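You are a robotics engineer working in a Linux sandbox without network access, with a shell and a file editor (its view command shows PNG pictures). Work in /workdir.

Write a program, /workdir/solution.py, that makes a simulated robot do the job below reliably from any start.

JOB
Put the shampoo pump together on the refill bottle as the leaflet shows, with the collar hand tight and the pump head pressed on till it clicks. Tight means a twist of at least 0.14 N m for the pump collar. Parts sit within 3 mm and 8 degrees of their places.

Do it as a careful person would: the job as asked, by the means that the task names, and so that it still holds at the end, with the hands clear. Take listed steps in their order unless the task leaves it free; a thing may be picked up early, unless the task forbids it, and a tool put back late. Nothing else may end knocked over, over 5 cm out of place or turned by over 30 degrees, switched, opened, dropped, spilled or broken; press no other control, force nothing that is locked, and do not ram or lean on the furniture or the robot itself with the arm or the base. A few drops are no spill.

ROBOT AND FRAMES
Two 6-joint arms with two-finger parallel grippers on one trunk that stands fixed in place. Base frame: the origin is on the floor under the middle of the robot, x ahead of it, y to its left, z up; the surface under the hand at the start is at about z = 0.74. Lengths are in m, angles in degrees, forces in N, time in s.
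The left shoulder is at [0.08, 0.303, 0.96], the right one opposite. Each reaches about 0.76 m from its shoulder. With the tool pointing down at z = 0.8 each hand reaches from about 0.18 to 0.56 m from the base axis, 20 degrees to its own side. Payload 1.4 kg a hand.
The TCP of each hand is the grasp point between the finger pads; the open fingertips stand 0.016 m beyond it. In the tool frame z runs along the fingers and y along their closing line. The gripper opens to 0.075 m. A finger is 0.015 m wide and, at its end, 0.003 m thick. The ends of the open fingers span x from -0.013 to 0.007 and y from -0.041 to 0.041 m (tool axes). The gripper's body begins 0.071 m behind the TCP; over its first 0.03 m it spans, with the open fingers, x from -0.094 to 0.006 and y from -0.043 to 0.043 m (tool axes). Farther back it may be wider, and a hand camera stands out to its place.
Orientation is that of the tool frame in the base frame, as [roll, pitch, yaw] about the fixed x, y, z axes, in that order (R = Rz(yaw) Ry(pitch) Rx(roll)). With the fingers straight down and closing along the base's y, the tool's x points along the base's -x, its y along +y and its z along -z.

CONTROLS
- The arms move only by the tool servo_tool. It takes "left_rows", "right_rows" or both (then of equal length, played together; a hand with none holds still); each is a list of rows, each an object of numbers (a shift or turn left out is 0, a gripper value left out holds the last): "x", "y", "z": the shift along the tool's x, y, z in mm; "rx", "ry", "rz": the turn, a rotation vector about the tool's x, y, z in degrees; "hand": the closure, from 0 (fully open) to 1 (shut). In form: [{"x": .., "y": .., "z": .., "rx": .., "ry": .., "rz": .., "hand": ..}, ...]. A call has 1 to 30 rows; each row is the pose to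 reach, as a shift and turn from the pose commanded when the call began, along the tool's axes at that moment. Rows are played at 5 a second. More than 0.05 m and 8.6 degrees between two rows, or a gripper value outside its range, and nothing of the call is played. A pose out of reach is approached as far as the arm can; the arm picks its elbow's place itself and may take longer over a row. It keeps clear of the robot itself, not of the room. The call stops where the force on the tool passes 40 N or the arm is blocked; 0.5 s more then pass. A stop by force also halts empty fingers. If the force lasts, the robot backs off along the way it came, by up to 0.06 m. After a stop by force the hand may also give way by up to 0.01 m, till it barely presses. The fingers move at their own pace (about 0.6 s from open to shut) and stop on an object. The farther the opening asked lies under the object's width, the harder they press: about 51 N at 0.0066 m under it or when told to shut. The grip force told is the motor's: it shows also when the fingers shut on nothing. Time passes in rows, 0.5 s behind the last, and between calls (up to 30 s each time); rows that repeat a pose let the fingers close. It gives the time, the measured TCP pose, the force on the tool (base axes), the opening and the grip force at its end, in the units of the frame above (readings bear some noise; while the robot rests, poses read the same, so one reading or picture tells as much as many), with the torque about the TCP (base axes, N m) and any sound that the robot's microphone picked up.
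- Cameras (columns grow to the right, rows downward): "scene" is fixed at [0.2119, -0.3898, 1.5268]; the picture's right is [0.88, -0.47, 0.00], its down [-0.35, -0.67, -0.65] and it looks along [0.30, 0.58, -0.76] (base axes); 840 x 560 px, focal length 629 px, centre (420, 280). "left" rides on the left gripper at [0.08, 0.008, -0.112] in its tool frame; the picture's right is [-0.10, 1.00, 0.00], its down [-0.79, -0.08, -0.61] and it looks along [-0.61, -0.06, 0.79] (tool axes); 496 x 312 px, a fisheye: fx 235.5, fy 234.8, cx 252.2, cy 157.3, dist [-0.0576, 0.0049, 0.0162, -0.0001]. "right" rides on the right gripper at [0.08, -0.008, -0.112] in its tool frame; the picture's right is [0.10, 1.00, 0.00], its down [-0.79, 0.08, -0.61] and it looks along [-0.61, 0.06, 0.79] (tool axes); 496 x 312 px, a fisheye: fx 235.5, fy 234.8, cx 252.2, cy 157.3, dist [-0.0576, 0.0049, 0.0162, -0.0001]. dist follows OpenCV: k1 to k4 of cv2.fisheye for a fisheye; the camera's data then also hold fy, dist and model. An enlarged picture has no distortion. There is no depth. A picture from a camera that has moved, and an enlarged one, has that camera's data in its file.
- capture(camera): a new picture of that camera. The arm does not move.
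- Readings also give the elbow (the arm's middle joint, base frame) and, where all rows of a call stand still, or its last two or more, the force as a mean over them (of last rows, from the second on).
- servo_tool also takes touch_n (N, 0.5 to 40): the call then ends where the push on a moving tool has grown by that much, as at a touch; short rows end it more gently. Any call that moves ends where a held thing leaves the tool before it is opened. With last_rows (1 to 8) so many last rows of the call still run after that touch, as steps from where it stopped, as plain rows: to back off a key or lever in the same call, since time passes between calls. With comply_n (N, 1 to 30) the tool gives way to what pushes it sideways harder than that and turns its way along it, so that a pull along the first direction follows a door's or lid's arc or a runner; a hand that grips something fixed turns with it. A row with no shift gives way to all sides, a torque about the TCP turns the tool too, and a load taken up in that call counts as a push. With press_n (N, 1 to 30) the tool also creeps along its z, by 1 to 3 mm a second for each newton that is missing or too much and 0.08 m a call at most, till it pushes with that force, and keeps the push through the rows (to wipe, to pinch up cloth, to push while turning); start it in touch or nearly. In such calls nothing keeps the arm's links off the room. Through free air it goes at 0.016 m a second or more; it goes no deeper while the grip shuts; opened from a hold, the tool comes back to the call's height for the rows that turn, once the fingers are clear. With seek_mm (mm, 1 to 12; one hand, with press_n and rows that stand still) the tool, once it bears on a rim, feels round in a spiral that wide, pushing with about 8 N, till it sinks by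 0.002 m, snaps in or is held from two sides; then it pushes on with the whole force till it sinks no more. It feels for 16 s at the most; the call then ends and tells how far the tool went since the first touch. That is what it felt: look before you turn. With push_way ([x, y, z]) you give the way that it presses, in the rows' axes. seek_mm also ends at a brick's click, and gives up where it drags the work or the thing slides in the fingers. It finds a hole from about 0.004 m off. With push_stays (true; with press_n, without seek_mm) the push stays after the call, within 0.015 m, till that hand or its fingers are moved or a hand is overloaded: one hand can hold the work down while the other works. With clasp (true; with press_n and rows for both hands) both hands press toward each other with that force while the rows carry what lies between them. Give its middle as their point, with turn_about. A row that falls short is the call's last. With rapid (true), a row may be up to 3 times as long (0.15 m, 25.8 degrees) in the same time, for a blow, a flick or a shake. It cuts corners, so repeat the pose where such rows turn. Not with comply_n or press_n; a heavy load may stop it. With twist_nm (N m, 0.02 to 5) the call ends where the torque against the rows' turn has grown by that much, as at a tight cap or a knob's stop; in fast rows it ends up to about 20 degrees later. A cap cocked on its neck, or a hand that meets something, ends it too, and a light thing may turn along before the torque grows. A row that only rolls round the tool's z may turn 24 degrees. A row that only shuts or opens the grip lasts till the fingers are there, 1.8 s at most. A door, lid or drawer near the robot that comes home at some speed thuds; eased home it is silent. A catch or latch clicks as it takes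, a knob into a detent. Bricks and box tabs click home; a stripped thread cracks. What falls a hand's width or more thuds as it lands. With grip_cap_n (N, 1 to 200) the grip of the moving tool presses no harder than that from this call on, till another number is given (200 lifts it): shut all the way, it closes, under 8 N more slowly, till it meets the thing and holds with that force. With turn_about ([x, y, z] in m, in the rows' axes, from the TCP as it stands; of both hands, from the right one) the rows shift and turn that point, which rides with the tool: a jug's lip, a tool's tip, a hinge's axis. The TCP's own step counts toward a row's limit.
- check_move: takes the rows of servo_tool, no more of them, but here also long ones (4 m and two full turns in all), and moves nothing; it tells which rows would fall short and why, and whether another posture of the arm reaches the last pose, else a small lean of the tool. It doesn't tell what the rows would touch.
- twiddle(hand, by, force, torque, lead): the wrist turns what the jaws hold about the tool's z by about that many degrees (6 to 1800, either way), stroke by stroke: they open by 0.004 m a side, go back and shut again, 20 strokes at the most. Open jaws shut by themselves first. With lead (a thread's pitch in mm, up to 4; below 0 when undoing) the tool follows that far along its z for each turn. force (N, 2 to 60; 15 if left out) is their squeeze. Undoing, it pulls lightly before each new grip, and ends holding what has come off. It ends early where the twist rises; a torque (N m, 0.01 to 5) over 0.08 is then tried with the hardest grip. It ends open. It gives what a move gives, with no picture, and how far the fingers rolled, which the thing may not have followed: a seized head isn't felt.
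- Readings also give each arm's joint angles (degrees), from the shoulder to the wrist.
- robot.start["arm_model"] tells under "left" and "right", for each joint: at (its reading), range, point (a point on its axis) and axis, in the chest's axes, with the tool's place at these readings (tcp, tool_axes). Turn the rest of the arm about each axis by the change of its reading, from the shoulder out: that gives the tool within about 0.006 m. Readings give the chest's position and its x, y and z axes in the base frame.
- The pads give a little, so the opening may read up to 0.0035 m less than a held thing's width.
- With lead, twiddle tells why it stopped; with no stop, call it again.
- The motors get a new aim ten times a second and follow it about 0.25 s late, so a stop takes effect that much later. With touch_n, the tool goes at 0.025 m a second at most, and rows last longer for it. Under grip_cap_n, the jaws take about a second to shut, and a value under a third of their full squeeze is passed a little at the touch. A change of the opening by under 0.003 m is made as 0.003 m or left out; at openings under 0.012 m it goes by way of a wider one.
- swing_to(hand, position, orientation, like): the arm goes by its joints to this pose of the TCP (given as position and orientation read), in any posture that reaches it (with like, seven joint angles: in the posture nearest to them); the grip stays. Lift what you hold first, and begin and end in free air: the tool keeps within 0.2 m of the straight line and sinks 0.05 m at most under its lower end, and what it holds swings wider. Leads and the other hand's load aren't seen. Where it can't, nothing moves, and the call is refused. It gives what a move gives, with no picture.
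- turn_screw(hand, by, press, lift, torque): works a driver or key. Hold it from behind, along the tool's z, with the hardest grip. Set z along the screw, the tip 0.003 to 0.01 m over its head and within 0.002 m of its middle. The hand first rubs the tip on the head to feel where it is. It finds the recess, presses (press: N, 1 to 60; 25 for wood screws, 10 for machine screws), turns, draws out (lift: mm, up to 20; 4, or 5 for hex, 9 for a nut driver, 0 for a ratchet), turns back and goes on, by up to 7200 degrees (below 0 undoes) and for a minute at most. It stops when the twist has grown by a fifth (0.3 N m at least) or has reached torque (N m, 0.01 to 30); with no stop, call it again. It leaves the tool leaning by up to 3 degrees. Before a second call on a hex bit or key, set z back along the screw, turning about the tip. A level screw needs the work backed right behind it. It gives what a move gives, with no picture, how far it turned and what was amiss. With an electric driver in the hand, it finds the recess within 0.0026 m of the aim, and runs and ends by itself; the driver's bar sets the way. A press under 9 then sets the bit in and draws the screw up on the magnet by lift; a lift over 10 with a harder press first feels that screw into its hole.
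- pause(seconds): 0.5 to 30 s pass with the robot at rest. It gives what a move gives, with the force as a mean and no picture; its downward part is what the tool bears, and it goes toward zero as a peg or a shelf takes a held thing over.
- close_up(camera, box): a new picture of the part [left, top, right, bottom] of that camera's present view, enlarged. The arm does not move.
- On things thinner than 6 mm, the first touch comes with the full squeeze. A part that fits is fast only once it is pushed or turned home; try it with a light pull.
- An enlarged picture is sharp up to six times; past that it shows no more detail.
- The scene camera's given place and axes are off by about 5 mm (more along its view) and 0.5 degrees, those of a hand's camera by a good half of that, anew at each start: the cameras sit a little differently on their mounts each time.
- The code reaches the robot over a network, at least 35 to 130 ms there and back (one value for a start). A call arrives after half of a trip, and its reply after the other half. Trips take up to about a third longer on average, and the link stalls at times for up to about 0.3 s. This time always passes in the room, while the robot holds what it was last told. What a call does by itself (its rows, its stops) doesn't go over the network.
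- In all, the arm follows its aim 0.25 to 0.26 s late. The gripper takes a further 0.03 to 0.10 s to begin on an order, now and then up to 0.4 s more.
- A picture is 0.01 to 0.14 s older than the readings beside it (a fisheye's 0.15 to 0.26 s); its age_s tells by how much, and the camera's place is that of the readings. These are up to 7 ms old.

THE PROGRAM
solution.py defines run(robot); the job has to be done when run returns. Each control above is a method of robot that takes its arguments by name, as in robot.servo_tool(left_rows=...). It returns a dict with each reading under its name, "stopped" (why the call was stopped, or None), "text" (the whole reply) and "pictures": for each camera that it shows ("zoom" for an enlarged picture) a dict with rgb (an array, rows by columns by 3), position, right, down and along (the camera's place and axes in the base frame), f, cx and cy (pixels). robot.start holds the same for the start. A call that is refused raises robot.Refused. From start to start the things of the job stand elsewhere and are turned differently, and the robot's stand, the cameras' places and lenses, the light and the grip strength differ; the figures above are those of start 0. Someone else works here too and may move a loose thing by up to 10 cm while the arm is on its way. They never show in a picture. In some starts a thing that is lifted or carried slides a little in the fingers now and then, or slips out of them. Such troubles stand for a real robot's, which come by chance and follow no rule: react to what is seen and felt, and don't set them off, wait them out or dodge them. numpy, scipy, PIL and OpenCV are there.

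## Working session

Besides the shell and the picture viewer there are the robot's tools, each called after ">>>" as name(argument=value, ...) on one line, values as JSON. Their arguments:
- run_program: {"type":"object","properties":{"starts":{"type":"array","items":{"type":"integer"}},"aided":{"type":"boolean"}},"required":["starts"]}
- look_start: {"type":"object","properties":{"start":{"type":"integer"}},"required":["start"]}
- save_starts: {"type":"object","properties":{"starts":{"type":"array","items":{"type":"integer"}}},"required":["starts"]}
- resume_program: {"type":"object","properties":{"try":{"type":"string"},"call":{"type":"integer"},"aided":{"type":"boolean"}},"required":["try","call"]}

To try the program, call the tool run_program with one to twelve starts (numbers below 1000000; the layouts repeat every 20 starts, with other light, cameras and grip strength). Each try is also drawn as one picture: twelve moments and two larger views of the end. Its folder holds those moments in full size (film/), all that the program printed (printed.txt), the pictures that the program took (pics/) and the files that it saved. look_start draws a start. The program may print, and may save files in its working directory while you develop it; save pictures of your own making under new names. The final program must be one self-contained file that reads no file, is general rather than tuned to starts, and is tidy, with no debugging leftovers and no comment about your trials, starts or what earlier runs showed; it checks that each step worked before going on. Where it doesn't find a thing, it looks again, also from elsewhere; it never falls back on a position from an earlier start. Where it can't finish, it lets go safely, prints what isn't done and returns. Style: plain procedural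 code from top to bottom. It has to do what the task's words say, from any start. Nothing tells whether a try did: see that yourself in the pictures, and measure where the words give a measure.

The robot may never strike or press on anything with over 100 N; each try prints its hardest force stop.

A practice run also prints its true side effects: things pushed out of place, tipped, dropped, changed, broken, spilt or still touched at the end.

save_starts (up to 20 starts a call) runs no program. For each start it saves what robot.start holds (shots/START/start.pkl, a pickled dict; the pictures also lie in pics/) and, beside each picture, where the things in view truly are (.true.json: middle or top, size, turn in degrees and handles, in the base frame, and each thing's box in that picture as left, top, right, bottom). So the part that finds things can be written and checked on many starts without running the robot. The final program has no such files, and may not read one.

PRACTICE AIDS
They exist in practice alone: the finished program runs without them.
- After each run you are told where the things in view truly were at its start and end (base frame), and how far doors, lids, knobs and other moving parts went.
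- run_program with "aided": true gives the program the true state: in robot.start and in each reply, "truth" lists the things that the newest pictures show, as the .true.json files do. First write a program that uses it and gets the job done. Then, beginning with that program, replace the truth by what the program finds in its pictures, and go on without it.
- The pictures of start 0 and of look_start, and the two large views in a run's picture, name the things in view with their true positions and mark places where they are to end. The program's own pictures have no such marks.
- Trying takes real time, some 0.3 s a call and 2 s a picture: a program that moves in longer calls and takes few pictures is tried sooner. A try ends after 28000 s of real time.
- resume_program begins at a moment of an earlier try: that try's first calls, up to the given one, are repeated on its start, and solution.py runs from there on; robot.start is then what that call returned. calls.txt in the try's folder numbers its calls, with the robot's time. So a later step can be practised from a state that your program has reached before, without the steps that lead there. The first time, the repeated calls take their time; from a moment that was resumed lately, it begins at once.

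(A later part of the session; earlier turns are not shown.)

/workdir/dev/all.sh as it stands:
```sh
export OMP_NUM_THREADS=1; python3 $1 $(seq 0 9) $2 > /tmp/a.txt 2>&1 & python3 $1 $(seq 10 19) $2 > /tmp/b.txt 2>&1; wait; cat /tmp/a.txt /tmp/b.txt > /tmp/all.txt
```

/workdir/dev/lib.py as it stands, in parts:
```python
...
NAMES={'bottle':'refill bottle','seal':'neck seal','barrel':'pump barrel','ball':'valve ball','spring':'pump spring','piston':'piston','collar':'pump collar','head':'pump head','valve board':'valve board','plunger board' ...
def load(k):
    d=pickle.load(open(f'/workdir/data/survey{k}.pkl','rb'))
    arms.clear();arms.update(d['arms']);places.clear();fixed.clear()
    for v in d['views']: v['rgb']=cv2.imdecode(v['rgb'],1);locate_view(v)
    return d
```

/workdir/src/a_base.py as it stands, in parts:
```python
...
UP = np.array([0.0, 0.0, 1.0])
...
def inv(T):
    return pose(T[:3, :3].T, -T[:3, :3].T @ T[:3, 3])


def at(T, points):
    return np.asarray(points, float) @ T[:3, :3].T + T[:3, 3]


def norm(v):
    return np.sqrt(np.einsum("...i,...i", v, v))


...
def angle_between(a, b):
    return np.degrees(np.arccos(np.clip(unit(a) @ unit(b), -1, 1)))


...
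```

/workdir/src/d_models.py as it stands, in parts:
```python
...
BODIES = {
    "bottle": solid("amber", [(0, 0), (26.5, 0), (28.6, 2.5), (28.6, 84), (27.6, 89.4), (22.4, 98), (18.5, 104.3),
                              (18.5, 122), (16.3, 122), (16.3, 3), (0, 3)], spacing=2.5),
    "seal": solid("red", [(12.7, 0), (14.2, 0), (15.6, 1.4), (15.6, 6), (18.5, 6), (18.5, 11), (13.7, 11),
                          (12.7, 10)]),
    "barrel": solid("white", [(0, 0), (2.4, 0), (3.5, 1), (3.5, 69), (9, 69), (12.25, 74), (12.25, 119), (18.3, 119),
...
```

```bash
cd /workdir/dev && mkdir -p ../data/bak && cp ../data/found*.pkl ../data/bak/ && time bash all.sh s5.py -v; grep -v candidate /tmp/all.txt | grep -v -e board -e next -e level | head -40; grep -c candidate /tmp/all.txt; grep -E '^[0-9]+ \[' /tmp/all.txt
```

```text
0 [ 1.82 -0.4  -0.05] val 4,-1,0 0 y0 | plu 0,-1,0 0 y0 | bot -1,0,0 0 | col 0,0,0 0 | pis 0,-1,0 1 | sea -1,0,2 0 | bar -1,0,-1 0 | hea 0,-1,1 -2 y0 | spr -1,0,0 1 | bal -1,2,0 0  t 66.5
1 [ 4.05 -0.1  -0.02] val 1,-1,0 0 y0 | plu 1,1,0 0 y0 | bot 1,-1,-1 1 | col 0,0,0 1 | pis -2,1,1 0 | sea -1,0,0 0 | bar 0,-1,0 0 | hea 1,1,-1 1 y0 | spr 0,-1,0 1 | bal -1,0,1 0  t 60.4
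2 [3.21 0.06 0.12] val 3,0,0 0 y0 | plu 1,0,0 0 y0 | bot 0,-1,0 1 | col -1,0,-1 1 | pis 0,0,0 1 | sea -1,0,1 1 | bar -1,0,1 1 | hea 1,0,1 1 y0 | spr 0,0,0 0 | bal 105,-173,3 0  t 65.1
3 [ 4.44 -0.1  -0.51] val 1,0,0 0 y0 | plu 1,0,0 0 y0 | bot -1,-1,0 0 | col -1,-1,0 0 | pis -1,0,0 0 | sea 0,0,1 0 | bar -1,0,1 0 | hea 1,0,0 2 y0 | spr 1,1,0 -4 | bal -1,1,1 1  t 56.4
4 [ 0.22 -0.2   0.  ] val 1,0,0 0 y0 | plu 2,1,0 0 y0 | bot 2,0,-3 0 | col 0,1,0 -1 | pis -2,-1,0 1 | sea -1,0,-2 8 | bar -24,-11,8 15 | hea 0,1,1 4 y0 | spr 0,-2,0 2 | bal 119,-101,-7 0  t 56.8
5 [ 4.26 -0.25 -0.55] val 4,-1,0 0 y0 | plu 2,1,0 0 y0 | bot 0,0,-1 0 | col 0,0,0 0 | pis 0,0,0 0 | sea 0,0,1 0 | bar -1,0,0 0 | hea -2,0,1 3 y0 | spr 0,0,0 1 | bal -1,-1,1 1  t 59.0
6 [ 2.67 -0.14 -0.11] val 4,0,0 0 y0 | plu 2,1,0 0 y0 | bot 0,-1,-1 1 | col 0,0,0 -1 | pis -1,0,0 0 | sea -1,0,1 1 | bar -1,0,1 0 | hea 0,1,-2 1 y1 | spr -1,-1,-5 3 | bal -150,170,11 0  t 51.0
7 [ 2.9  -0.16 -0.5 ] val 3,0,0 0 y0 | plu 1,-1,0 0 y0 | bot 0,-1,0 0 | col 0,0,0 0 | pis 1,0,0 0 | sea 0,0,1 1 | bar 0,0,0 0 | hea -1,0,1 3 y0 | spr -3,2,5 -3 | bal 1,1,1 1  t 49.9
8 [ 0.56 -0.28 -0.46] val 2,-1,0 0 y0 | plu 1,2,0 0 y0 | bot -1,0,0 0 | col 0,0,1 0 | pis -1,0,1 0 | sea 0,-1,1 0 | bar 0,0,0 0 | hea 0,1,0 1 y0 | spr 1,1,0 2 | bal -1,-2,1 1  t 44.8
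9 [ 1.72 -0.06 -0.26] val 3,0,0 0 y0 | plu 2,1,0 0 y0 | bot 0,0,-1 0 | col -1,1,0 0 | pis -1,0,1 0 | sea -1,0,1 0 | bar 0,-1,0 0 | hea 0,0,1 2 y0 | spr 0,-1,-3 1 | bal -1,0,0 0  t 46.2
10 [ 3.04 -0.08 -0.31] val 2,-1,0 0 y0 | plu 2,2,0 0 y0 | bot 0,0,-1 0 | col -1,0,0 -1 | pis 0,0,0 0 | sea -1,0,1 0 | bar 0,0,1 0 | hea -1,1,1 2 y0 | spr -1,-1,-4 1 | bal 0,0,0 0  t 70.8
11 [ 0.53 -0.08 -0.18] val 3,-1,0 0 y0 | plu 1,1,0 0 y0 | bot 0,-1,0 0 | col -1,0,0 0 | pis -2,0,1 0 | sea -1,0,1 0 | bar -1,0,0 0 | hea 1,1,-3 -1 y0 | spr -1,0,0 2 {'ball'} t 56.4
12 [ 0.84  0.05 -0.18] val 3,0,0 0 y0 | plu 2,2,0 0 y0 | bot 0,-1,-1 0 | col 0,1,0 0 | pis -1,0,0 0 | sea -2,-1,2 0 | bar -1,0,0 0 | hea -1,0,0 1 y0 | spr -1,-1,0 2 | bal 0,-1,0 0  t 63.0
13 [ 5.24 -0.14 -0.03] val 2,-2,0 0 y0 | plu 2,2,0 0 y0 | bot 0,0,-3 1 | col -2,0,-1 1 | pis 0,1,0 1 | sea -2,0,-1 1 | bar 0,0,-2 -1 | hea 0,1,-2 1 y0 | spr 0,-1,-2 2 | bal 102,385,4 0  t 51.8
14 [ 0.94  0.01 -0.27] val 2,-2,0 0 y0 | plu 3,2,0 0 y0 | bot -1,1,-1 0 | col -1,1,0 0 | pis -2,0,1 0 | sea -1,0,1 0 | bar -1,-1,0 0 | hea 1,0,-1 1 y-1 | spr -1,-1,0 2 | bal 190,370,3 0  t 59.3
15 [ 1.55 -0.31 -0.43] val 1,-1,0 0 y0 | plu 2,2,0 0 y0 | bot 1,0,-1 0 | col -1,0,0 0 | pis -1,0,1 0 | sea -1,0,1 0 | bar 0,0,0 0 | hea 0,-1,0 -4 y0 | spr 0,0,0 1 | bal -1,0,1 1  t 52.8
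16 [-2.54  0.11 -0.03] val 3,0,0 0 y0 | plu 2,2,0 0 y0 | bot 1,-1,-2 0 | col -1,1,0 -1 | pis -1,1,0 0 | sea 0,-1,1 0 | bar -1,-1,0 0 | hea -1,0,0 3 y0 | spr -1,-1,2 1 | bal -1,0,0 0  t 50.4
17 [ 1.65  0.03 -0.79] val 2,0,0 0 y0 | plu 2,1,0 0 y0 | bot 0,0,-1 0 | col -1,1,0 0 | pis -1,0,0 0 | sea -2,0,1 0 | bar 0,0,1 0 | hea 0,0,0 1 y0 | spr 0,-2,0 1 | bal -1,1,1 1  t 47.9
18 [ 0.84 -0.12 -0.24] val 2,-1,0 0 y0 | plu 0,1,0 0 y0 | bot 0,-1,-1 0 | col -1,0,0 0 | pis -1,0,0 0 | sea 0,-1,0 0 | bar -1,1,0 -1 | hea 1,1,-2 3 y0 | spr 0,0,0 3 | bal -1,0,1 0  t 49.5
19 [ 4.55 -0.1  -0.41] val 3,-1,0 0 y0 | plu 1,0,0 0 y0 | bot 0,0,-1 1 | col 0,1,0 1 | pis -1,0,0 1 | sea -1,0,1 1 | bar 0,0,0 -1 | hea 0,0,2 3 y0 | spr -2,0,0 1 | bal -1,1,0 0  t 43.0
389
0 [ 1.82 -0.4  -0.05] val 4,-1,0 0 y0 | plu 0,-1,0 0 y0 | bot -1,0,0 0 | col 0,0,0 0 | pis 0,-1,0 1 | sea -1,0,2 0 | bar -1,0,-1 0 | hea 0,-1,1 -2 y0 | spr -1,0,0 1 | bal -1,2,0 0  t 66.5
1 [ 4.05 -0.1  -0.02] val 1,-1,0 0 y0 | plu 1,1,0 0 y0 | bot 1,-1,-1 1 | col 0,0,0 1 | pis -2,1,1 0 | sea -1,0,0 0 | bar 0,-1,0 0 | hea 1,1,-1 1 y0 | spr 0,-1,0 1 | bal -1,0,1 0  t 60.4
2 [3.21 0.06 0.12] val 3,0,0 0 y0 | plu 1,0,0 0 y0 | bot 0,-1,0 1 | col -1,0,-1 1 | pis 0,0,0 1 | sea -1,0,1 1 | bar -1,0,1 1 | hea 1,0,1 1 y0 | spr 0,0,0 0 | bal 105,-173,3 0  t 65.1
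3 [ 4.44 -0.1  -0.51] val 1,0,0 0 y0 | plu 1,0,0 0 y0 | bot -1,-1,0 0 | col -1,-1,0 0 | pis -1,0,0 0 | sea 0,0,1 0 | bar -1,0,1 0 | hea 1,0,0 2 y0 | spr 1,1,0 -4 | bal -1,1,1 1  t 56.4
4 [ 0.22 -0.2   0.  ] val 1,0,0 0 y0 | plu 2,1,0 0 y0 | bot 2,0,-3 0 | col 0,1,0 -1 | pis -2,-1,0 1 | sea -1,0,-2 8 | bar -24,-11,8 15 | hea 0,1,1 4 y0 | spr 0,-2,0 2 | bal 119,-101,-7 0  t 56.8
5 [ 4.26 -0.25 -0.55] val 4,-1,0 0 y0 | plu 2,1,0 0 y0 | bot 0,0,-1 0 | col 0,0,0 0 | pis 0,0,0 0 | sea 0,0,1 0 | bar -1,0,0 0 | hea -2,0,1 3 y0 | spr 0,0,0 1 | bal -1,-1,1 1  t 59.0
6 [ 2.67 -0.14 -0.11] val 4,0,0 0 y0 | plu 2,1,0 0 y0 | bot 0,-1,-1 1 | col 0,0,0 -1 | pis -1,0,0 0 | sea -1,0,1 1 | bar -1,0,1 0 | hea 0,1,-2 1 y1 | spr -1,-1,-5 3 | bal -150,170,11 0  t 51.0
7 [ 2.9  -0.16 -0.5 ] val 3,0,0 0 y0 | plu 1,-1,0 0 y0 | bot 0,-1,0 0 | col 0,0,0 0 | pis 1,0,0 0 | sea 0,0,1 1 | bar 0,0,0 0 | hea -1,0,1 3 y0 | spr -3,2,5 -3 | bal 1,1,1 1  t 49.9
8 [ 0.56 -0.28 -0.46] val 2,-1,0 0 y0 | plu 1,2,0 0 y0 | bot -1,0,0 0 | col 0,0,1 0 | pis -1,0,1 0 | sea 0,-1,1 0 | bar 0,0,0 0 | hea 0,1,0 1 y0 | spr 1,1,0 2 | bal -1,-2,1 1  t 44.8
9 [ 1.72 -0.06 -0.26] val 3,0,0 0 y0 | plu 2,1,0 0 y0 | bot 0,0,-1 0 | col -1,1,0 0 | pis -1,0,1 0 | sea -1,0,1 0 | bar 0,-1,0 0 | hea 0,0,1 2 y0 | spr 0,-1,-3 1 | bal -1,0,0 0  t 46.2
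10 [ 3.04 -0.08 -0.31] val 2,-1,0 0 y0 | plu 2,2,0 0 y0 | bot 0,0,-1 0 | col -1,0,0 -1 | pis 0,0,0 0 | sea -1,0,1 0 | bar 0,0,1 0 | hea -1,1,1 2 y0 | spr -1,-1,-4 1 | bal 0,0,0 0  t 70.8
11 [ 0.53 -0.08 -0.18] val 3,-1,0 0 y0 | plu 1,1,0 0 y0 | bot 0,-1,0 0 | col -1,0,0 0 | pis -2,0,1 0 | sea -1,0,1 0 | bar -1,0,0 0 | hea 1,1,-3 -1 y0 | spr -1,0,0 2 {'ball'} t 56.4
12 [ 0.84  0.05 -0.18] val 3,0,0 0 y0 | plu 2,2,0 0 y0 | bot 0,-1,-1 0 | col 0,1,0 0 | pis -1,0,0 0 | sea -2,-1,2 0 | bar -1,0,0 0 | hea -1,0,0 1 y0 | spr -1,-1,0 2 | bal 0,-1,0 0  t 63.0
13 [ 5.24 -0.14 -0.03] val 2,-2,0 0 y0 | plu 2,2,0 0 y0 | bot 0,0,-3 1 | col -2,0,-1 1 | pis 0,1,0 1 | sea -2,0,-1 1 | bar 0,0,-2 -1 | hea 0,1,-2 1 y0 | spr 0,-1,-2 2 | bal 102,385,4 0  t 51.8
14 [ 0.94  0.01 -0.27] val 2,-2,0 0 y0 | plu 3,2,0 0 y0 | bot -1,1,-1 0 | col -1,1,0 0 | pis -2,0,1 0 | sea -1,0,1 0 | bar -1,-1,0 0 | hea 1,0,-1 1 y-1 | spr -1,-1,0 2 | bal 190,370,3 0  t 59.3
15 [ 1.55 -0.31 -0.43] val 1,-1,0 0 y0 | plu 2,2,0 0 y0 | bot 1,0,-1 0 | col -1,0,0 0 | pis -1,0,1 0 | sea -1,0,1 0 | bar 0,0,0 0 | hea 0,-1,0 -4 y0 | spr 0,0,0 1 | bal -1,0,1 1  t 52.8
16 [-2.54  0.11 -0.03] val 3,0,0 0 y0 | plu 2,2,0 0 y0 | bot 1,-1,-2 0 | col -1,1,0 -1 | pis -1,1,0 0 | sea 0,-1,1 0 | bar -1,-1,0 0 | hea -1,0,0 3 y0 | spr -1,-1,2 1 | bal -1,0,0 0  t 50.4
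17 [ 1.65  0.03 -0.79] val 2,0,0 0 y0 | plu 2,1,0 0 y0 | bot 0,0,-1 0 | col -1,1,0 0 | pis -1,0,0 0 | sea -2,0,1 0 | bar 0,0,1 0 | hea 0,0,0 1 y0 | spr 0,-2,0 1 | bal -1,1,1 1  t 47.9
18 [ 0.84 -0.12 -0.24] val 2,-1,0 0 y0 | plu 0,1,0 0 y0 | bot 0,-1,-1 0 | col -1,0,0 0 | pis -1,0,0 0 | sea 0,-1,0 0 | bar -1,1,0 -1 | hea 1,1,-2 3 y0 | spr 0,0,0 3 | bal -1,0,1 0  t 49.5
19 [ 4.55 -0.1  -0.41] val 3,-1,0 0 y0 | plu 1,0,0 0 y0 | bot 0,0,-1 1 | col 0,1,0 1 | pis -1,0,0 1 | sea -1,0,1 1 | bar 0,0,0 -1 | hea 0,0,2 3 y0 | spr -2,0,0 1 | bal -1,1,0 0  t 43.0
real	9m24.335s
user	13m44.920s
sys	0m17.758s
```

```bash
cd /workdir/dev && python3 - <<'E'
import re,pickle,numpy as np
from lib import *
L=open('/tmp/all.txt').read().split('\n');cur=[]
res={}
for l in L:
    m=re.match(r'^(\d+) \[',l)
    if m:
        k=int(m.group(1));tr=pickle.load(open(f'../data/survey{k}.pkl','rb'))['truth'];P,A,Gg,_=pickle.load(open(f'../data/found{k}.pkl','rb'))
        for c in cur:
            mm=re.match(r'\s*candidate (\w+) <\[(.*?)\] z\[(.*?)\]> (\S+) <\[(.*?)\] z\[(.*?)\]> (\S+)',c)
            n=mm.group(1);p=np.array(mm.group(5).split(),float);z=np.array(mm.group(6).split(),float)
            mid=p+z*BODIES[n]['middle'][2];e=norm((at(inv(Gg),mid)-np.array(tr[NAMES[n]]['centre'])*1e3)[:2]);tilt=angle_between(z,UP)
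            good=e<(20 if n=='head' else 6) and (abs(tilt-tr[NAMES[n]]['tilt'])<10 or n in('ball','spring'))
            res.setdefault((n,good),[]).append((k,float(mm.group(4)),None if mm.group(7)=='None' else float(mm.group(7))))
        cur=[]
    elif 'candidate' in l: cur.append(l)
for key in sorted(res): print(key,' '.join(f'{k}:{a:.2f}/{b}' for k,a,b in res[key]))
E
```

```text
('ball', np.False_) 0:0.21/0.01 1:0.37/0.7 2:0.37/0.25 2:0.36/0.38 3:0.17/0.56 4:0.39/0.57 4:0.39/0.52 5:0.23/0.08 6:0.24/0.69 9:0.25/0.07 11:0.31/0.05 13:0.31/0.06 13:0.30/0.12 14:0.33/0.16 14:0.33/0.15 19:0.23/0.53
('ball', np.True_) 0:0.21/0.72 1:0.37/0.73 3:0.21/0.67 5:0.22/0.65 6:0.24/0.64 7:0.25/0.7 8:0.28/0.75 9:0.29/0.64 10:0.34/0.68 12:0.25/0.59 15:0.27/0.65 16:0.22/0.5 17:0.33/0.7 18:0.26/0.68 19:0.26/0.7
('barrel', np.False_) 0:0.37/0.53 1:0.44/0.34 2:0.40/0.35 3:0.30/0.29 4:0.24/0.2 4:0.24/0.31 5:0.38/0.31 6:0.41/0.33 7:0.36/0.32 8:0.41/0.31 9:0.42/0.32 10:0.42/0.32 11:0.40/0.31 12:0.39/0.34 13:0.32/0.42 14:0.35/0.36 15:0.44/0.32 16:0.37/0.3 17:0.40/0.41 18:0.39/0.35 19:0.41/0.33
('barrel', np.True_) 0:0.42/0.82 1:0.56/0.87 2:0.51/0.81 3:0.37/0.81 5:0.49/0.79 6:0.51/0.77 7:0.45/0.84 8:0.54/0.86 9:0.51/0.79 10:0.54/0.8 11:0.50/0.83 12:0.48/0.84 13:0.39/0.76 14:0.45/0.8 15:0.55/0.87 16:0.48/0.73 17:0.47/0.9 18:0.48/0.84 19:0.50/0.87
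('bottle', np.True_) 0:0.27/0.72 1:0.24/0.75 2:0.26/0.65 3:0.27/0.71 4:0.26/0.75 5:0.23/0.7 6:0.25/0.73 7:0.26/0.69 8:0.27/0.71 9:0.24/0.74 10:0.25/0.75 11:0.25/0.75 12:0.25/0.78 13:0.23/0.68 14:0.25/0.75 15:0.23/0.75 16:0.24/0.77 17:0.24/0.74 18:0.24/0.72 19:0.25/0.73
('collar', False) 0:0.50/0.43 0:0.47/0.37 0:0.42/0.59 1:0.49/0.41 1:0.49/0.35 1:0.41/0.61 2:0.44/0.49 2:0.42/0.39 2:0.41/0.71 3:0.48/0.34 3:0.46/0.4 3:0.39/0.64 4:0.43/0.43 4:0.43/0.32 4:0.43/0.39 5:0.51/0.3 5:0.50/0.34 5:0.44/0.65 6:0.51/0.38 6:0.51/0.39 6:0.49/0.52 7:0.47/0.36 7:0.47/0.39 7:0.42/0.64 8:0.47/0.52 8:0.46/0.53 8:0.44/0.7 9:0.44/0.37 9:0.43/0.33 9:0.43/0.67 10:0.39/0.36 10:0.38/0.38 10:0.42/0.53 11:0.47/0.3 11:0.46/0.33 11:0.38/0.58 12:0.46/0.37 12:0.44/0.31 12:0.43/0.46 13:0.45/0.39 13:0.45/0.36 13:0.48/0.56 14:0.46/0.32 14:0.45/0.39 14:0.39/0.61 14:0.37/0.56 15:0.42/0.42 15:0.42/0.42 15:0.38/0.61 16:0.38/0.3 16:0.38/0.34 16:0.39/0.58 17:0.49/0.48 17:0.48/0.46 17:0.43/0.58 18:0.49/0.33 18:0.48/0.42 18:0.43/0.5 19:0.46/0.42 19:0.43/0.37 19:0.45/0.48
('collar', np.True_) 0:0.43/0.85 1:0.42/0.87 2:0.41/0.84 3:0.40/0.86 4:0.43/0.77 5:0.44/0.87 6:0.48/0.82 7:0.41/0.86 8:0.44/0.89 9:0.43/0.87 10:0.38/0.81 11:0.40/0.82 12:0.43/0.81 13:0.46/0.82 14:0.41/0.84 15:0.39/0.79 16:0.36/0.81 17:0.43/0.83 18:0.43/0.8 19:0.45/0.78
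('head', False) 0:0.57/0.37 0:0.56/0.47 0:0.55/0.5 0:0.50/0.32 1:0.57/0.56 1:0.56/0.53 1:0.56/0.43 1:0.49/0.36 2:0.53/0.47 2:0.50/0.5 2:0.53/0.5 2:0.46/0.31 3:0.57/0.49 3:0.55/0.36 3:0.58/0.43 3:0.53/0.31 4:0.54/0.46 4:0.54/0.42 4:0.54/0.44 4:0.47/0.34 5:0.55/0.41 5:0.53/0.35 5:0.55/0.47 5:0.47/0.33 6:0.56/0.47 6:0.52/0.49 6:0.55/0.42 6:0.48/0.32 7:0.50/0.45 7:0.50/0.44 7:0.53/0.41 7:0.46/0.32 8:0.59/0.47 8:0.58/0.36 8:0.57/0.51 8:0.51/0.3 9:0.56/0.55 9:0.55/0.41 9:0.55/0.43 9:0.50/0.38 10:0.61/0.43 10:0.60/0.42 10:0.58/0.44 10:0.51/0.28 11:0.46/0.46 11:0.46/0.35 11:0.47/0.29 11:0.47/0.43 12:0.51/0.42 12:0.49/0.35 12:0.51/0.41 12:0.44/0.31 13:0.58/0.52 13:0.56/0.48 13:0.58/0.44 13:0.50/0.44 14:0.56/0.25 14:0.56/0.31 14:0.58/0.46 14:0.50/0.32 15:0.62/0.48 15:0.59/0.42 15:0.60/0.5 15:0.52/0.38 16:0.50/0.44 16:0.49/0.43 16:0.50/0.48 16:0.46/0.42 17:0.55/0.48 17:0.54/0.44 17:0.56/0.49 17:0.49/0.44 18:0.58/0.47 18:0.56/0.41 18:0.58/0.44 18:0.52/0.29 19:0.57/0.38 19:0.56/0.43 19:0.56/0.43 19:0.49/0.29
('head', np.True_) 0:0.59/0.77 0:0.51/0.48 1:0.58/0.76 1:0.50/0.53 2:0.52/0.71 2:0.43/0.39 3:0.59/0.78 3:0.52/0.46 4:0.53/0.72 4:0.45/0.49 5:0.54/0.72 5:0.46/0.46 6:0.55/0.72 6:0.47/0.48 7:0.50/0.76 7:0.45/0.45 8:0.60/0.75 8:0.51/0.48 9:0.58/0.79 9:0.49/0.43 10:0.60/0.79 10:0.50/0.47 11:0.57/0.65 11:0.49/0.42 12:0.51/0.78 12:0.44/0.54 13:0.59/0.75 13:0.50/0.47 14:0.59/0.68 14:0.51/0.43 15:0.61/0.72 15:0.52/0.49 16:0.51/0.76 16:0.44/0.47 17:0.57/0.78 17:0.50/0.78 18:0.56/0.75 18:0.49/0.42 19:0.56/0.79 19:0.47/0.47
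('piston', False) 1:0.50/0.54 11:0.57/0.52
('piston', np.True_) 0:0.56/0.91 1:0.55/0.77 2:0.55/0.89 3:0.48/0.87 4:0.44/0.85 5:0.59/0.86 6:0.50/0.88 7:0.53/0.89 8:0.57/0.88 9:0.57/0.88 10:0.51/0.86 11:0.63/0.89 12:0.47/0.87 13:0.53/0.88 14:0.55/0.89 15:0.57/0.87 16:0.54/0.89 17:0.63/0.87 18:0.56/0.86 19:0.53/0.85
('seal', False) 0:0.57/0.46 1:0.56/0.42 2:0.49/0.43 3:0.62/0.49 4:0.37/0.43 5:0.66/0.53 6:0.56/0.43 7:0.64/0.56 8:0.67/0.48 9:0.57/0.46 10:0.52/0.43 11:0.59/0.49 12:0.58/0.43 13:0.65/0.47 14:0.61/0.5 15:0.56/0.46 16:0.66/0.47 17:0.59/0.45 18:0.66/0.52 19:0.66/0.5
('seal', np.True_) 0:0.58/0.79 1:0.56/0.75 2:0.51/0.66 3:0.64/0.81 4:0.35/0.56 5:0.69/0.84 6:0.56/0.73 7:0.66/0.82 8:0.68/0.77 9:0.58/0.77 10:0.54/0.73 11:0.61/0.85 12:0.59/0.75 13:0.59/0.71 14:0.62/0.85 15:0.57/0.81 16:0.67/0.72 17:0.61/0.81 18:0.68/0.81 19:0.67/0.85
('spring', np.False_) 2:0.28/0.26 2:0.25/0.18 5:0.29/0.44 8:0.30/0.45 9:0.31/0.45 12:0.27/0.53 15:0.25/0.41
('spring', np.True_) 0:0.43/0.77 1:0.46/0.82 2:0.29/0.69 3:0.25/0.33 3:0.32/0.46 3:0.29/0.5 4:0.49/0.79 5:0.34/0.68 6:0.40/0.57 6:0.32/0.45 7:0.20/0.36 7:0.22/0.51 7:0.20/0.55 8:0.29/0.51 8:0.38/0.53 9:0.38/0.72 10:0.44/0.68 11:0.50/0.8 12:0.33/0.59 12:0.25/0.51 13:0.44/0.74 14:0.42/0.78 15:0.33/0.75 16:0.47/0.8 17:0.50/0.85 18:0.49/0.81 19:0.51/0.78 19:0.43/0.6
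```

```bash
cd /workdir && cat survey.py; python3 survey.py | head -220
```

```text
import json,glob,pickle,numpy as np,cv2
T={}
for i in range(20):
    d={}
    for c in('scene','left','right'):
        for t in json.load(open(f'shots/{i}/pics/000_{c}.true.json'))['things']: d[t['name']]=t
    T[i]=d
for n in ['refill bottle','neck seal','pump barrel','valve ball','pump spring','piston','pump collar','pump head','valve board','plunger board']:
    print(n)
    for i in range(20):
        t=T[i].get(n)
        print('  ',i,None if t is None else (t['centre'],t['size'],t['yaw'],t['tilt'],t['foot_top_z']))
print(set(k for i in T for k in T[i]))
for i in range(20):
    s=pickle.load(open(f'shots/{i}/start.pkl','rb'))
    p=s['pictures']['scene']
    print(i,p['position'],p['along'],p['f'],s['left_position'],s['right_position'],s['chest position'],[ (s['pictures'][h]['f'],s['pictures'][h]['rgb'].shape) for h in('left','right')])
for g in range(5):
    ims=[pickle.load(open(f'shots/{i}/start.pkl','rb'))['pictures']['scene']['rgb'] for i in range(g*4,g*4+4)]
    cv2.imwrite(f'pics/sv{g}.png',np.vstack([np.hstack(ims[:2]),np.hstack(ims[2:])])[...,::-1])
refill bottle
   0 ([0.518, 0.146, 0.801], [0.058, 0.058, 0.122], -103.0, 0, [0.74, 0.862])
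   1 ([0.527, -0.008, 0.801], [0.058, 0.058, 0.122], -68.0, 0, [0.74, 0.862])
   2 ([0.51, 0.134, 0.801], [0.058, 0.058, 0.122], -100.0, 0, [0.74, 0.862])
   3 ([0.508, 0.17, 0.801], [0.058, 0.058, 0.122], -77.0, 0, [0.74, 0.862])
   4 ([0.522, 0.06, 0.801], [0.058, 0.058, 0.122], -95.0, 0, [0.74, 0.862])
   5 ([0.541, 0.098, 0.801], [0.058, 0.058, 0.122], -77.0, 0, [0.74, 0.862])
   6 ([0.5, 0.042, 0.801], [0.058, 0.058, 0.122], -106.0, 0, [0.74, 0.862])
   7 ([0.501, 0.165, 0.801], [0.058, 0.058, 0.122], -109.0, 0, [0.74, 0.862])
   8 ([0.516, 0.117, 0.801], [0.058, 0.058, 0.122], -96.0, 0, [0.74, 0.862])
   9 ([0.527, -0.042, 0.801], [0.058, 0.058, 0.122], -100.0, 0, [0.74, 0.862])
   10 ([0.506, 0.051, 0.801], [0.058, 0.058, 0.122], -58.0, 0, [0.74, 0.862])
   11 ([0.518, -0.011, 0.801], [0.058, 0.058, 0.122], -87.0, 0, [0.74, 0.862])
   12 ([0.524, 0.055, 0.801], [0.058, 0.058, 0.122], -60.0, 0, [0.74, 0.862])
   13 ([0.516, 0.012, 0.801], [0.058, 0.058, 0.122], -75.0, 0, [0.74, 0.862])
   14 ([0.523, -0.063, 0.801], [0.058, 0.058, 0.122], -84.0, 0, [0.74, 0.862])
   15 ([0.52, 0.043, 0.801], [0.058, 0.058, 0.122], -50.0, 0, [0.74, 0.862])
   16 ([0.532, 0.034, 0.801], [0.058, 0.058, 0.122], -83.0, 0, [0.74, 0.862])
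   17 ([0.54, 0.058, 0.801], [0.058, 0.058, 0.122], -108.0, 0, [0.74, 0.862])
   18 ([0.529, 0.012, 0.801], [0.058, 0.058, 0.122], -90.0, 0, [0.74, 0.862])
   19 ([0.515, 0.089, 0.801], [0.058, 0.058, 0.122], -54.0, 0, [0.74, 0.862])
neck seal
   0 ([0.496, 0.26, 0.753], [0.037, 0.037, 0.011], 87.0, 0, [0.748, 0.759])
   1 ([0.577, 0.255, 0.75], [0.037, 0.037, 0.011], 115.0, 20, [0.736, 0.764])
   2 ([0.563, 0.378, 0.753], [0.037, 0.037, 0.011], -23.0, 0, [0.748, 0.759])
   3 ([0.443, 0.34, 0.753], [0.037, 0.037, 0.011], -94.0, 0, [0.748, 0.759])
   4 ([0.512, 0.2, 0.753], [0.037, 0.037, 0.011], 0.0, 0, [0.748, 0.759])
   5 ([0.443, 0.235, 0.753], [0.037, 0.037, 0.011], -134.0, 0, [0.748, 0.759])
   6 ([0.556, 0.18, 0.753], [0.037, 0.037, 0.011], 109.0, 0, [0.748, 0.759])
   7 ([0.43, 0.286, 0.75], [0.037, 0.037, 0.011], 168.0, 22, [0.737, 0.764])
   8 ([0.437, 0.197, 0.746], [0.037, 0.037, 0.011], 12.0, 4, [0.739, 0.754])
   9 ([0.537, 0.243, 0.753], [0.037, 0.037, 0.011], -133.0, 0, [0.748, 0.759])
   10 ([0.581, 0.336, 0.753], [0.037, 0.037, 0.011], 35.0, 0, [0.748, 0.759])
   11 ([0.494, 0.141, 0.753], [0.037, 0.037, 0.011], -107.0, 0, [0.748, 0.759])
   12 ([0.515, 0.157, 0.753], [0.037, 0.037, 0.011], -58.0, 0, [0.748, 0.759])
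   13 ([0.562, 0.268, 0.745], [0.037, 0.037, 0.011], -91.0, 0, [0.74, 0.751])
   14 ([0.456, 0.116, 0.753], [0.037, 0.037, 0.011], 83.0, 0, [0.748, 0.759])
   15 ([0.496, 0.143, 0.753], [0.037, 0.037, 0.011], -165.0, 0, [0.748, 0.759])
   16 ([0.426, 0.204, 0.745], [0.037, 0.037, 0.011], -90.0, 0, [0.74, 0.751])
   17 ([0.495, 0.142, 0.753], [0.037, 0.037, 0.011], 51.0, 0, [0.748, 0.759])
   18 ([0.428, 0.159, 0.75], [0.037, 0.037, 0.011], -121.0, 19, [0.736, 0.763])
   19 ([0.457, 0.205, 0.753], [0.037, 0.037, 0.011], 33.0, 0, [0.748, 0.759])
pump barrel
   0 ([0.58, 0.337, 0.759], [0.037, 0.035, 0.131], -163.0, 83, [0.733, 0.784])
   1 ([0.447, 0.221, 0.761], [0.037, 0.035, 0.131], -29.0, 93, [0.732, 0.789])
   2 ([0.474, 0.208, 0.751], [0.037, 0.035, 0.131], 80.0, 83, [0.721, 0.782])
   3 ([0.59, 0.421, 0.755], [0.037, 0.035, 0.131], 64.0, 87, [0.734, 0.776])
   4 ([0.627, 0.231, 0.751], [0.037, 0.035, 0.131], -38.0, 83, [0.718, 0.785])
   5 ([0.539, 0.262, 0.759], [0.037, 0.035, 0.131], -89.0, 83, [0.733, 0.784])
   6 ([0.566, 0.26, 0.759], [0.037, 0.035, 0.131], -58.0, 83, [0.734, 0.784])
   7 ([0.536, 0.4, 0.76], [0.037, 0.035, 0.131], 75.0, 90, [0.742, 0.777])
   8 ([0.519, 0.259, 0.759], [0.037, 0.035, 0.131], -58.0, 83, [0.727, 0.792])
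   9 ([0.495, 0.106, 0.759], [0.037, 0.035, 0.131], -152.0, 83, [0.733, 0.784])
   10 ([0.511, 0.236, 0.763], [0.037, 0.035, 0.131], -120.0, 88, [0.743, 0.783])
   11 ([0.545, 0.238, 0.759], [0.037, 0.035, 0.131], -68.0, 83, [0.733, 0.784])
   12 ([0.55, 0.302, 0.755], [0.037, 0.035, 0.131], 134.0, 87, [0.734, 0.776])
   13 ([0.541, 0.055, 0.751], [0.037, 0.035, 0.131], 99.0, 83, [0.719, 0.784])
   14 ([0.592, 0.066, 0.751], [0.037, 0.035, 0.131], 142.0, 83, [0.719, 0.784])
   15 ([0.461, 0.208, 0.76], [0.037, 0.035, 0.131], -135.0, 90, [0.742, 0.777])
   16 ([0.564, 0.291, 0.759], [0.037, 0.035, 0.131], -38.0, 83, [0.733, 0.784])
   17 ([0.558, 0.312, 0.758], [0.037, 0.035, 0.131], 29.0, 83, [0.727, 0.79])
   18 ([0.558, 0.237, 0.759], [0.037, 0.035, 0.131], -41.0, 83, [0.733, 0.784])
   19 ([0.542, 0.344, 0.76], [0.037, 0.035, 0.131], -126.0, 93, [0.739, 0.782])
valve ball
   0 None
   1 ([0.463, 0.32, 0.746], [0.013, 0.013, 0.013], -110.0, 0, [0.74, 0.753])
   2 ([0.429, 0.33, 0.746], [0.013, 0.013, 0.013], -141.0, 0, [0.74, 0.753])
   3 ([0.482, 0.495, 0.746], [0.013, 0.013, 0.013], 47.0, 0, [0.74, 0.753])
   4 ([0.48, 0.295, 0.754], [0.013, 0.013, 0.013], 83.0, 0, [0.748, 0.761])
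   5 ([0.457, 0.4, 0.746], [0.013, 0.013, 0.013], 128.0, 0, [0.74, 0.753])
   6 ([0.46, 0.387, 0.746], [0.013, 0.013, 0.013], -179.0, 0, [0.74, 0.753])
   7 ([0.367, 0.339, 0.746], [0.013, 0.013, 0.013], -40.0, 0, [0.74, 0.753])
   8 ([0.501, 0.383, 0.746], [0.013, 0.013, 0.013], 112.0, 0, [0.74, 0.753])
   9 None
   10 ([0.369, 0.294, 0.746], [0.013, 0.013, 0.013], -178.0, 0, [0.74, 0.753])
   11 ([0.432, 0.314, 0.746], [0.013, 0.013, 0.013], 45.0, 0, [0.74, 0.753])
   12 None
   13 ([0.5, 0.173, 0.754], [0.013, 0.013, 0.013], 147.0, 0, [0.748, 0.761])
   14 ([0.483, 0.195, 0.754], [0.013, 0.013, 0.013], -113.0, 0, [0.748, 0.761])
   15 ([0.418, 0.351, 0.746], [0.013, 0.013, 0.013], -56.0, 0, [0.74, 0.753])
   16 None
   17 ([0.391, 0.333, 0.746], [0.013, 0.013, 0.013], 123.0, 0, [0.74, 0.753])
   18 ([0.503, 0.287, 0.746], [0.013, 0.013, 0.013], -92.0, 0, [0.74, 0.753])
   19 ([0.443, 0.431, 0.746], [0.013, 0.013, 0.013], 125.0, 0, [0.74, 0.753])
pump spring
   0 ([0.511, 0.335, 0.763], [0.018, 0.017, 0.03], 21.0, 0, [0.748, 0.778])
   1 ([0.508, 0.236, 0.763], [0.018, 0.017, 0.03], -7.0, 0, [0.748, 0.778])
   2 ([0.515, 0.364, 0.763], [0.018, 0.017, 0.03], -13.0, 0, [0.748, 0.778])
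   3 ([0.542, 0.472, 0.749], [0.018, 0.017, 0.03], -1.0, 90, [0.736, 0.761])
   4 ([0.428, 0.222, 0.755], [0.018, 0.017, 0.03], -15.0, 0, [0.74, 0.77])
   5 ([0.586, 0.356, 0.763], [0.018, 0.017, 0.03], 53.0, 0, [0.748, 0.778])
   6 ([0.567, 0.311, 0.763], [0.018, 0.017, 0.03], -113.0, 0, [0.748, 0.778])
   7 ([0.605, 0.318, 0.749], [0.018, 0.017, 0.03], -78.0, 90, [0.737, 0.76])
   8 ([0.468, 0.276, 0.757], [0.018, 0.017, 0.03], -115.0, 90, [0.745, 0.768])
   9 None
   10 ([0.509, 0.333, 0.763], [0.018, 0.017, 0.03], 11.0, 0, [0.748, 0.778])
   11 ([0.442, 0.097, 0.763], [0.018, 0.017, 0.03], -74.0, 0, [0.748, 0.778])
   12 ([0.595, 0.278, 0.763], [0.018, 0.017, 0.03], -175.0, 0, [0.748, 0.778])
   13 ([0.465, 0.141, 0.763], [0.018, 0.017, 0.03], -58.0, 0, [0.748, 0.778])
   14 ([0.509, 0.238, 0.763], [0.018, 0.017, 0.03], -94.0, 0, [0.748, 0.778])
   15 ([0.53, 0.317, 0.755], [0.018, 0.017, 0.03], -157.0, 0, [0.74, 0.77])
   16 ([0.494, 0.14, 0.763], [0.018, 0.017, 0.03], -104.0, 0, [0.748, 0.778])
   17 ([0.431, 0.181, 0.755], [0.018, 0.017, 0.03], 92.0, 0, [0.74, 0.77])
   18 ([0.45, 0.107, 0.763], [0.018, 0.017, 0.03], -60.0, 0, [0.748, 0.778])
   19 ([0.576, 0.214, 0.763], [0.018, 0.017, 0.03], -150.0, 0, [0.748, 0.778])
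piston
   0 ([0.471, -0.007, 0.773], [0.018, 0.018, 0.05], -134.0, 0, [0.748, 0.798])
   1 ([0.568, -0.323, 0.748], [0.018, 0.018, 0.05], -176.0, 95, [0.733, 0.763])
   2 ([0.437, -0.017, 0.773], [0.018, 0.018, 0.05], -1.0, 0, [0.748, 0.798])
   3 ([0.57, -0.026, 0.773], [0.018, 0.018, 0.05], 110.0, 0, [0.748, 0.798])
   4 ([0.573, -0.097, 0.773], [0.018, 0.018, 0.05], -84.0, 0, [0.748, 0.798])
   5 ([0.451, -0.04, 0.773], [0.018, 0.018, 0.05], 3.0, 0, [0.748, 0.798])
   6 ([0.567, -0.247, 0.765], [0.018, 0.018, 0.05], 162.0, 0, [0.74, 0.79])
   7 ([0.453, -0.094, 0.773], [0.018, 0.018, 0.05], -104.0, 0, [0.748, 0.798])
   8 ([0.439, -0.15, 0.773], [0.018, 0.018, 0.05], -86.0, 0, [0.748, 0.798])
   9 ([0.473, -0.282, 0.773], [0.018, 0.018, 0.05], -152.0, 0, [0.748, 0.798])
   10 ([0.558, -0.118, 0.773], [0.018, 0.018, 0.05], 128.0, 0, [0.748, 0.798])
   11 ([0.471, -0.274, 0.748], [0.018, 0.018, 0.05], 174.0, 95, [0.735, 0.761])
   12 ([0.599, -0.072, 0.765], [0.018, 0.018, 0.05], 58.0, 0, [0.74, 0.79])
   13 ([0.465, -0.294, 0.773], [0.018, 0.018, 0.05], -48.0, 0, [0.748, 0.798])
   14 ([0.564, -0.204, 0.773], [0.018, 0.018, 0.05], 141.0, 0, [0.748, 0.798])
   15 ([0.449, -0.187, 0.773], [0.018, 0.018, 0.05], -19.0, 0, [0.748, 0.798])
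   16 ([0.451, -0.23, 0.773], [0.018, 0.018, 0.05], 40.0, 0, [0.748, 0.798])
   17 ([0.46, -0.233, 0.773], [0.018, 0.018, 0.05], 72.0, 0, [0.748, 0.798])
   18 ([0.519, -0.268, 0.773], [0.018, 0.018, 0.05], 12.0, 0, [0.748, 0.798])
   19 ([0.578, -0.094, 0.773], [0.018, 0.018, 0.05], -69.0, 0, [0.748, 0.798])
pump collar
   0 ([0.505, -0.138, 0.766], [0.046, 0.046, 0.036], 87.0, 0, [0.748, 0.783])
   1 ([0.568, -0.221, 0.766], [0.046, 0.046, 0.036], 81.0, 0, [0.748, 0.783])
   2 ([0.594, -0.086, 0.764], [0.046, 0.046, 0.036], -118.0, 18, [0.737, 0.79])
   3 ([0.491, -0.059, 0.766], [0.046, 0.046, 0.036], -10.0, 0, [0.748, 0.783])
   4 ([0.464, -0.197, 0.763], [0.046, 0.046, 0.036], 166.0, 14, [0.739, 0.786])
   5 ([0.529, -0.19, 0.766], [0.046, 0.046, 0.036], -126.0, 0, [0.748, 0.783])
   6 ([0.427, -0.122, 0.763], [0.046, 0.046, 0.036], -6.0, 15, [0.739, 0.787])
   7 ([0.511, -0.113, 0.766], [0.046, 0.046, 0.036], 111.0, 0, [0.748, 0.783])
   8 ([0.572, -0.034, 0.763], [0.046, 0.046, 0.036], 179.0, 16, [0.737, 0.789])
   9 ([0.571, -0.272, 0.764], [0.046, 0.046, 0.036], 81.0, 17, [0.737, 0.79])
   10 ([0.539, -0.191, 0.764], [0.046, 0.046, 0.036], 74.0, 18, [0.739, 0.789])
   11 ([0.529, -0.187, 0.766], [0.046, 0.046, 0.036], 100.0, 0, [0.748, 0.783])
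   12 ([0.46, -0.253, 0.762], [0.046, 0.046, 0.036], 180.0, 12, [0.74, 0.785])
   13 ([0.596, -0.194, 0.763], [0.046, 0.046, 0.036], -72.0, 16, [0.738, 0.789])
   14 ([0.511, -0.285, 0.766], [0.046, 0.046, 0.036], 98.0, 0, [0.748, 0.783])
   15 ([0.481, -0.104, 0.766], [0.046, 0.046, 0.036], 122.0, 0, [0.748, 0.783])
   16 ([0.548, -0.249, 0.763], [0.046, 0.046, 0.036], -14.0, 15, [0.739, 0.787])
   17 ([0.57, -0.079, 0.766], [0.046, 0.046, 0.036], -125.0, 2, [0.747, 0.784])
   18 ([0.439, -0.203, 0.766], [0.046, 0.046, 0.036], 77.0, 0, [0.748, 0.783])
   19 ([0.48, -0.201, 0.763], [0.046, 0.046, 0.036], 155.0, 15, [0.738, 0.788])
pump head
   0 ([0.441, -0.161, 0.752], [0.06, 0.028, 0.024], -112.0, 21, [0.729, 0.774])
   1 ([0.528, -0.147, 0.76], [0.06, 0.028, 0.024], -36.0, 0, [0.748, 0.772])
   2 ([0.463, -0.119, 0.76], [0.06, 0.028, 0.024], 115.0, 0, [0.748, 0.772])
   3 ([0.459, 0.044, 0.76], [0.06, 0.028, 0.024], -26.0, 0, [0.748, 0.772])
   4 ([0.495, -0.133, 0.76], [0.06, 0.028, 0.024], -170.0, 0, [0.748, 0.772])
   5 ([0.523, -0.059, 0.76], [0.06, 0.028, 0.024], 118.0, 0, [0.748, 0.772])
   6 ([0.582, -0.082, 0.76], [0.06, 0.028, 0.024], -14.0, 0, [0.748, 0.772])
   7 ([0.591, 0.004, 0.76], [0.06, 0.028, 0.024], 161.0, 0, [0.748, 0.772])
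   8 ([0.489, -0.193, 0.76], [0.06, 0.028, 0.024], -71.0, 0, [0.748, 0.772])
   9 ([0.452, -0.131, 0.76], [0.06, 0.028, 0.024], 158.0, 0, [0.748, 0.772])
   10 ([0.437, -0.062, 0.76], [0.06, 0.028, 0.024], -134.0, 0, [0.748, 0.772])
   11 ([0.58, -0.321, 0.752], [0.06, 0.028, 0.024], -150.0, 180, [0.74, 0.764])
   12 ([0.513, -0.096, 0.76], [0.06, 0.028, 0.024], 22.0, 0, [0.748, 0.772])
   13 ([0.477, -0.182, 0.76], [0.06, 0.028, 0.024], -51.0, 0, [0.748, 0.772])
   14 ([0.502, -0.2, 0.76], [0.06, 0.028, 0.024], 49.0, 0, [0.748, 0.772])
   15 ([0.461, -0.26, 0.751], [0.06, 0.028, 0.024], -70.0, 22, [0.728, 0.775])
   16 ([0.479, -0.098, 0.76], [0.06, 0.028, 0.024], -102.0, 0, [0.748, 0.772])
   17 ([0.509, -0.111, 0.76], [0.06, 0.028, 0.024], 95.0, 0, [0.748, 0.772])
   18 ([0.583, -0.124, 0.752], [0.06, 0.028, 0.024], -174.0, 0, [0.74, 0.764])
   19 ([0.461, -0.05, 0.76], [0.06, 0.028, 0.024], -125.0, 0, [0.748, 0.772])
valve board
   0 ([0.515, 0.32, 0.78], [0.17, 0.15, 0.08], -90.0, 0, [0.74, 0.82])
   1 None
   2 None
   3 ([0.515, 0.37, 0.78], [0.17, 0.15, 0.08], -90.0, 0, [0.74, 0.82])
   4 ([0.515, 0.27, 0.78], [0.17, 0.15, 0.08], -90.0, 0, [0.74, 0.82])
   5 ([0.518, 0.283, 0.78], [0.17, 0.15, 0.08], -90.0, 0, [0.74, 0.82])
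   6 ([0.552, 0.233, 0.78], [0.17, 0.15, 0.08], -83.0, 0, [0.74, 0.82])
   7 ([0.512, 0.313, 0.78], [0.17, 0.15, 0.08], -87.0, 0, [0.74, 0.82])
   8 ([0.533, 0.263, 0.78], [0.17, 0.15, 0.08], -95.0, 0, [0.74, 0.82])
   9 None
   10 ([0.515, 0.27, 0.78], [0.17, 0.15, 0.08], -90.0, 0, [0.74, 0.82])
   11 ([0.515, 0.17, 0.78], [0.17, 0.15, 0.08], -90.0, 0, [0.74, 0.82])
   12 ([0.529, 0.215, 0.78], [0.17, 0.15, 0.08], -92.0, 0, [0.74, 0.82])
   13 ([0.514, 0.157, 0.78], [0.17, 0.15, 0.08], -96.0, 0, [0.74, 0.82])
   14 None
   15 ([0.515, 0.22, 0.78], [0.17, 0.15, 0.08], -90.0, 0, [0.74, 0.82])
   16 ([0.528, 0.207, 0.78], [0.17, 0.15, 0.08], -86.0, 0, [0.74, 0.82])
   17 ([0.523, 0.222, 0.78], [0.17, 0.15, 0.08], -86.0, 0, [0.74, 0.82])
   18 ([0.515, 0.17, 0.78], [0.17, 0.15, 0.08], -90.0, 0, [0.74, 0.82])
   19 ([0.526, 0.27, 0.78], [0.17, 0.15, 0.08], -92.0, 0, [0.74, 0.82])
plunger board
   0 ([0.523, -0.073, 0.748], [0.16, 0.15, 0.016], -103.0, 0, [0.74, 0.756])
   1 ([0.525, -0.202, 0.748], [0.16, 0.15, 0.016], -94.0, 0, [0.74, 0.756])
   2 None
   3 None
   4 ([0.518, -0.102, 0.748], [0.16, 0.15, 0.016], -90.0, 0, [0.74, 0.756])
   5 ([0.509, -0.121, 0.748], [0.16, 0.15, 0.016], -99.0, 0, [0.74, 0.756])
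   6 ([0.515, -0.155, 0.748], [0.16, 0.15, 0.016], -90.0, 0, [0.74, 0.756])
   7 None
   8 ([0.506, -0.11, 0.748], [0.16, 0.15, 0.016], -86.0, 0, [0.74, 0.756])
   9 ([0.501, -0.199, 0.748], [0.16, 0.15, 0.016], -82.0, 0, [0.74, 0.756])
   10 None
   11 ([0.512, -0.161, 0.748], [0.16, 0.15, 0.016], -96.0, 0, [0.74, 0.756])
   12 ([0.506, -0.152, 0.748], [0.16, 0.15, 0.016], -87.0, 0, [0.74, 0.756])
   13 ([0.505, -0.236, 0.748], [0.16, 0.15, 0.016], -96.0, 0, [0.74, 0.756])
   14 None
   15 ([0.515, -0.155, 0.748], [0.16, 0.15, 0.016], -90.0, 0, [0.74, 0.756])
   16 ([0.515, -0.155, 0.748], [0.16, 0.15, 0.016], -90.0, 0, [0.74, 0.756])
   17 ([0.515, -0.155, 0.748], [0.16, 0.15, 0.016], -90.0, 0, [0.74, 0.756])
   18 ([0.515, -0.211, 0.748], [0.16, 0.15, 0.016], -77.0, 0, [0.74, 0.756])
   19 None
{'piston', 'neck seal', 'valve board', 'plunger board', 'refill bottle', 'pump head', 'pump barrel', 'valve ball', 'pump spring', 'pump collar'}
0 [ 0.2119 -0.3898  1.5268] [ 0.3045  0.5756 -0.7589] 628.7 [0.3276, 0.3427, 0.9989] [0.2709, -0.0235, 0.9995] [0.0002, 0.0003, 0.9601] [(235.5, (312, 496, 3)), (235.5, (312, 496, 3))]
1 [0.2293 0.0653 1.8669] [ 0.1309 -0.1531 -0.9795] 635.0 [0.2537, 0.4738, 0.9976] [0.2712, -0.4502, 0.9961] [-0.0001, -0.0001, 0.9599] [(235.5, (312, 496, 3)), (235.5, (312, 496, 3))]
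2 [ 0.1846 -0.5065  1.6793] [ 0.1921  0.5248 -0.8293] 562.6 [0.2051, 0.5189, 0.9973] [0.3014, -0.3934, 0.9958] [0.0001, -0.0, 0.9601] [(235.5, (312, 496, 3)), (235.5, (312, 496, 3))]
3 [0.1465 0.7685 1.4521] [ 0.3498 -0.6469 -0.6776] 672.6 [0.275, 0.2784, 1.0205] [0.3107, -0.3701, 0.9968] [-0.0, 0.0001, 0.9601] [(235.5, (312, 496, 3)), (235.5, (312, 496, 3))]
4 [0.1558 0.7776 1.2404] [ 0.3919 -0.8264 -0.4043] 751.6 [0.2823, 0.1788, 0.9984] [0.2832, -0.4339, 0.9971] [-0.0, -0.0001, 0.9601] [(235.5, (312, 496, 3)), (235.5, (312, 496, 3))]
5 [0.0488 0.7827 1.107 ] [ 0.5034 -0.8189 -0.2757] 685.4 [0.3411, 0.2466, 0.9993] [0.2947, -0.4138, 0.9957] [0.0, 0.0001, 0.9599] [(235.5, (312, 496, 3)), (235.5, (312, 496, 3))]
6 [ 0.0101 -0.7649  1.671 ] [ 0.4289  0.6443 -0.6332] 769.3 [0.3087, 0.2474, 0.9984] [0.2661, -0.0643, 0.9993] [0.0001, -0.0, 0.9602] [(235.5, (312, 496, 3)), (235.5, (312, 496, 3))]
7 [ 0.1626 -0.475   1.6189] [ 0.2733  0.5227 -0.8075] 523.1 [0.3355, 0.287, 0.9987] [0.3043, -0.3879, 0.9978] [-0.0001, -0.0, 0.96] [(235.5, (312, 496, 3)), (235.5, (312, 496, 3))]
8 [ 0.1171 -0.4223  1.6452] [ 0.3581  0.5447 -0.7584] 718.7 [0.3169, 0.2345, 1.0305] [0.3012, -0.4022, 0.9968] [0.0001, 0.0001, 0.96] [(235.5, (312, 496, 3)), (235.5, (312, 496, 3))]Exception ignored on flushing sys.stdout:
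BrokenPipeError: [Errno 32] Broken pipe
```

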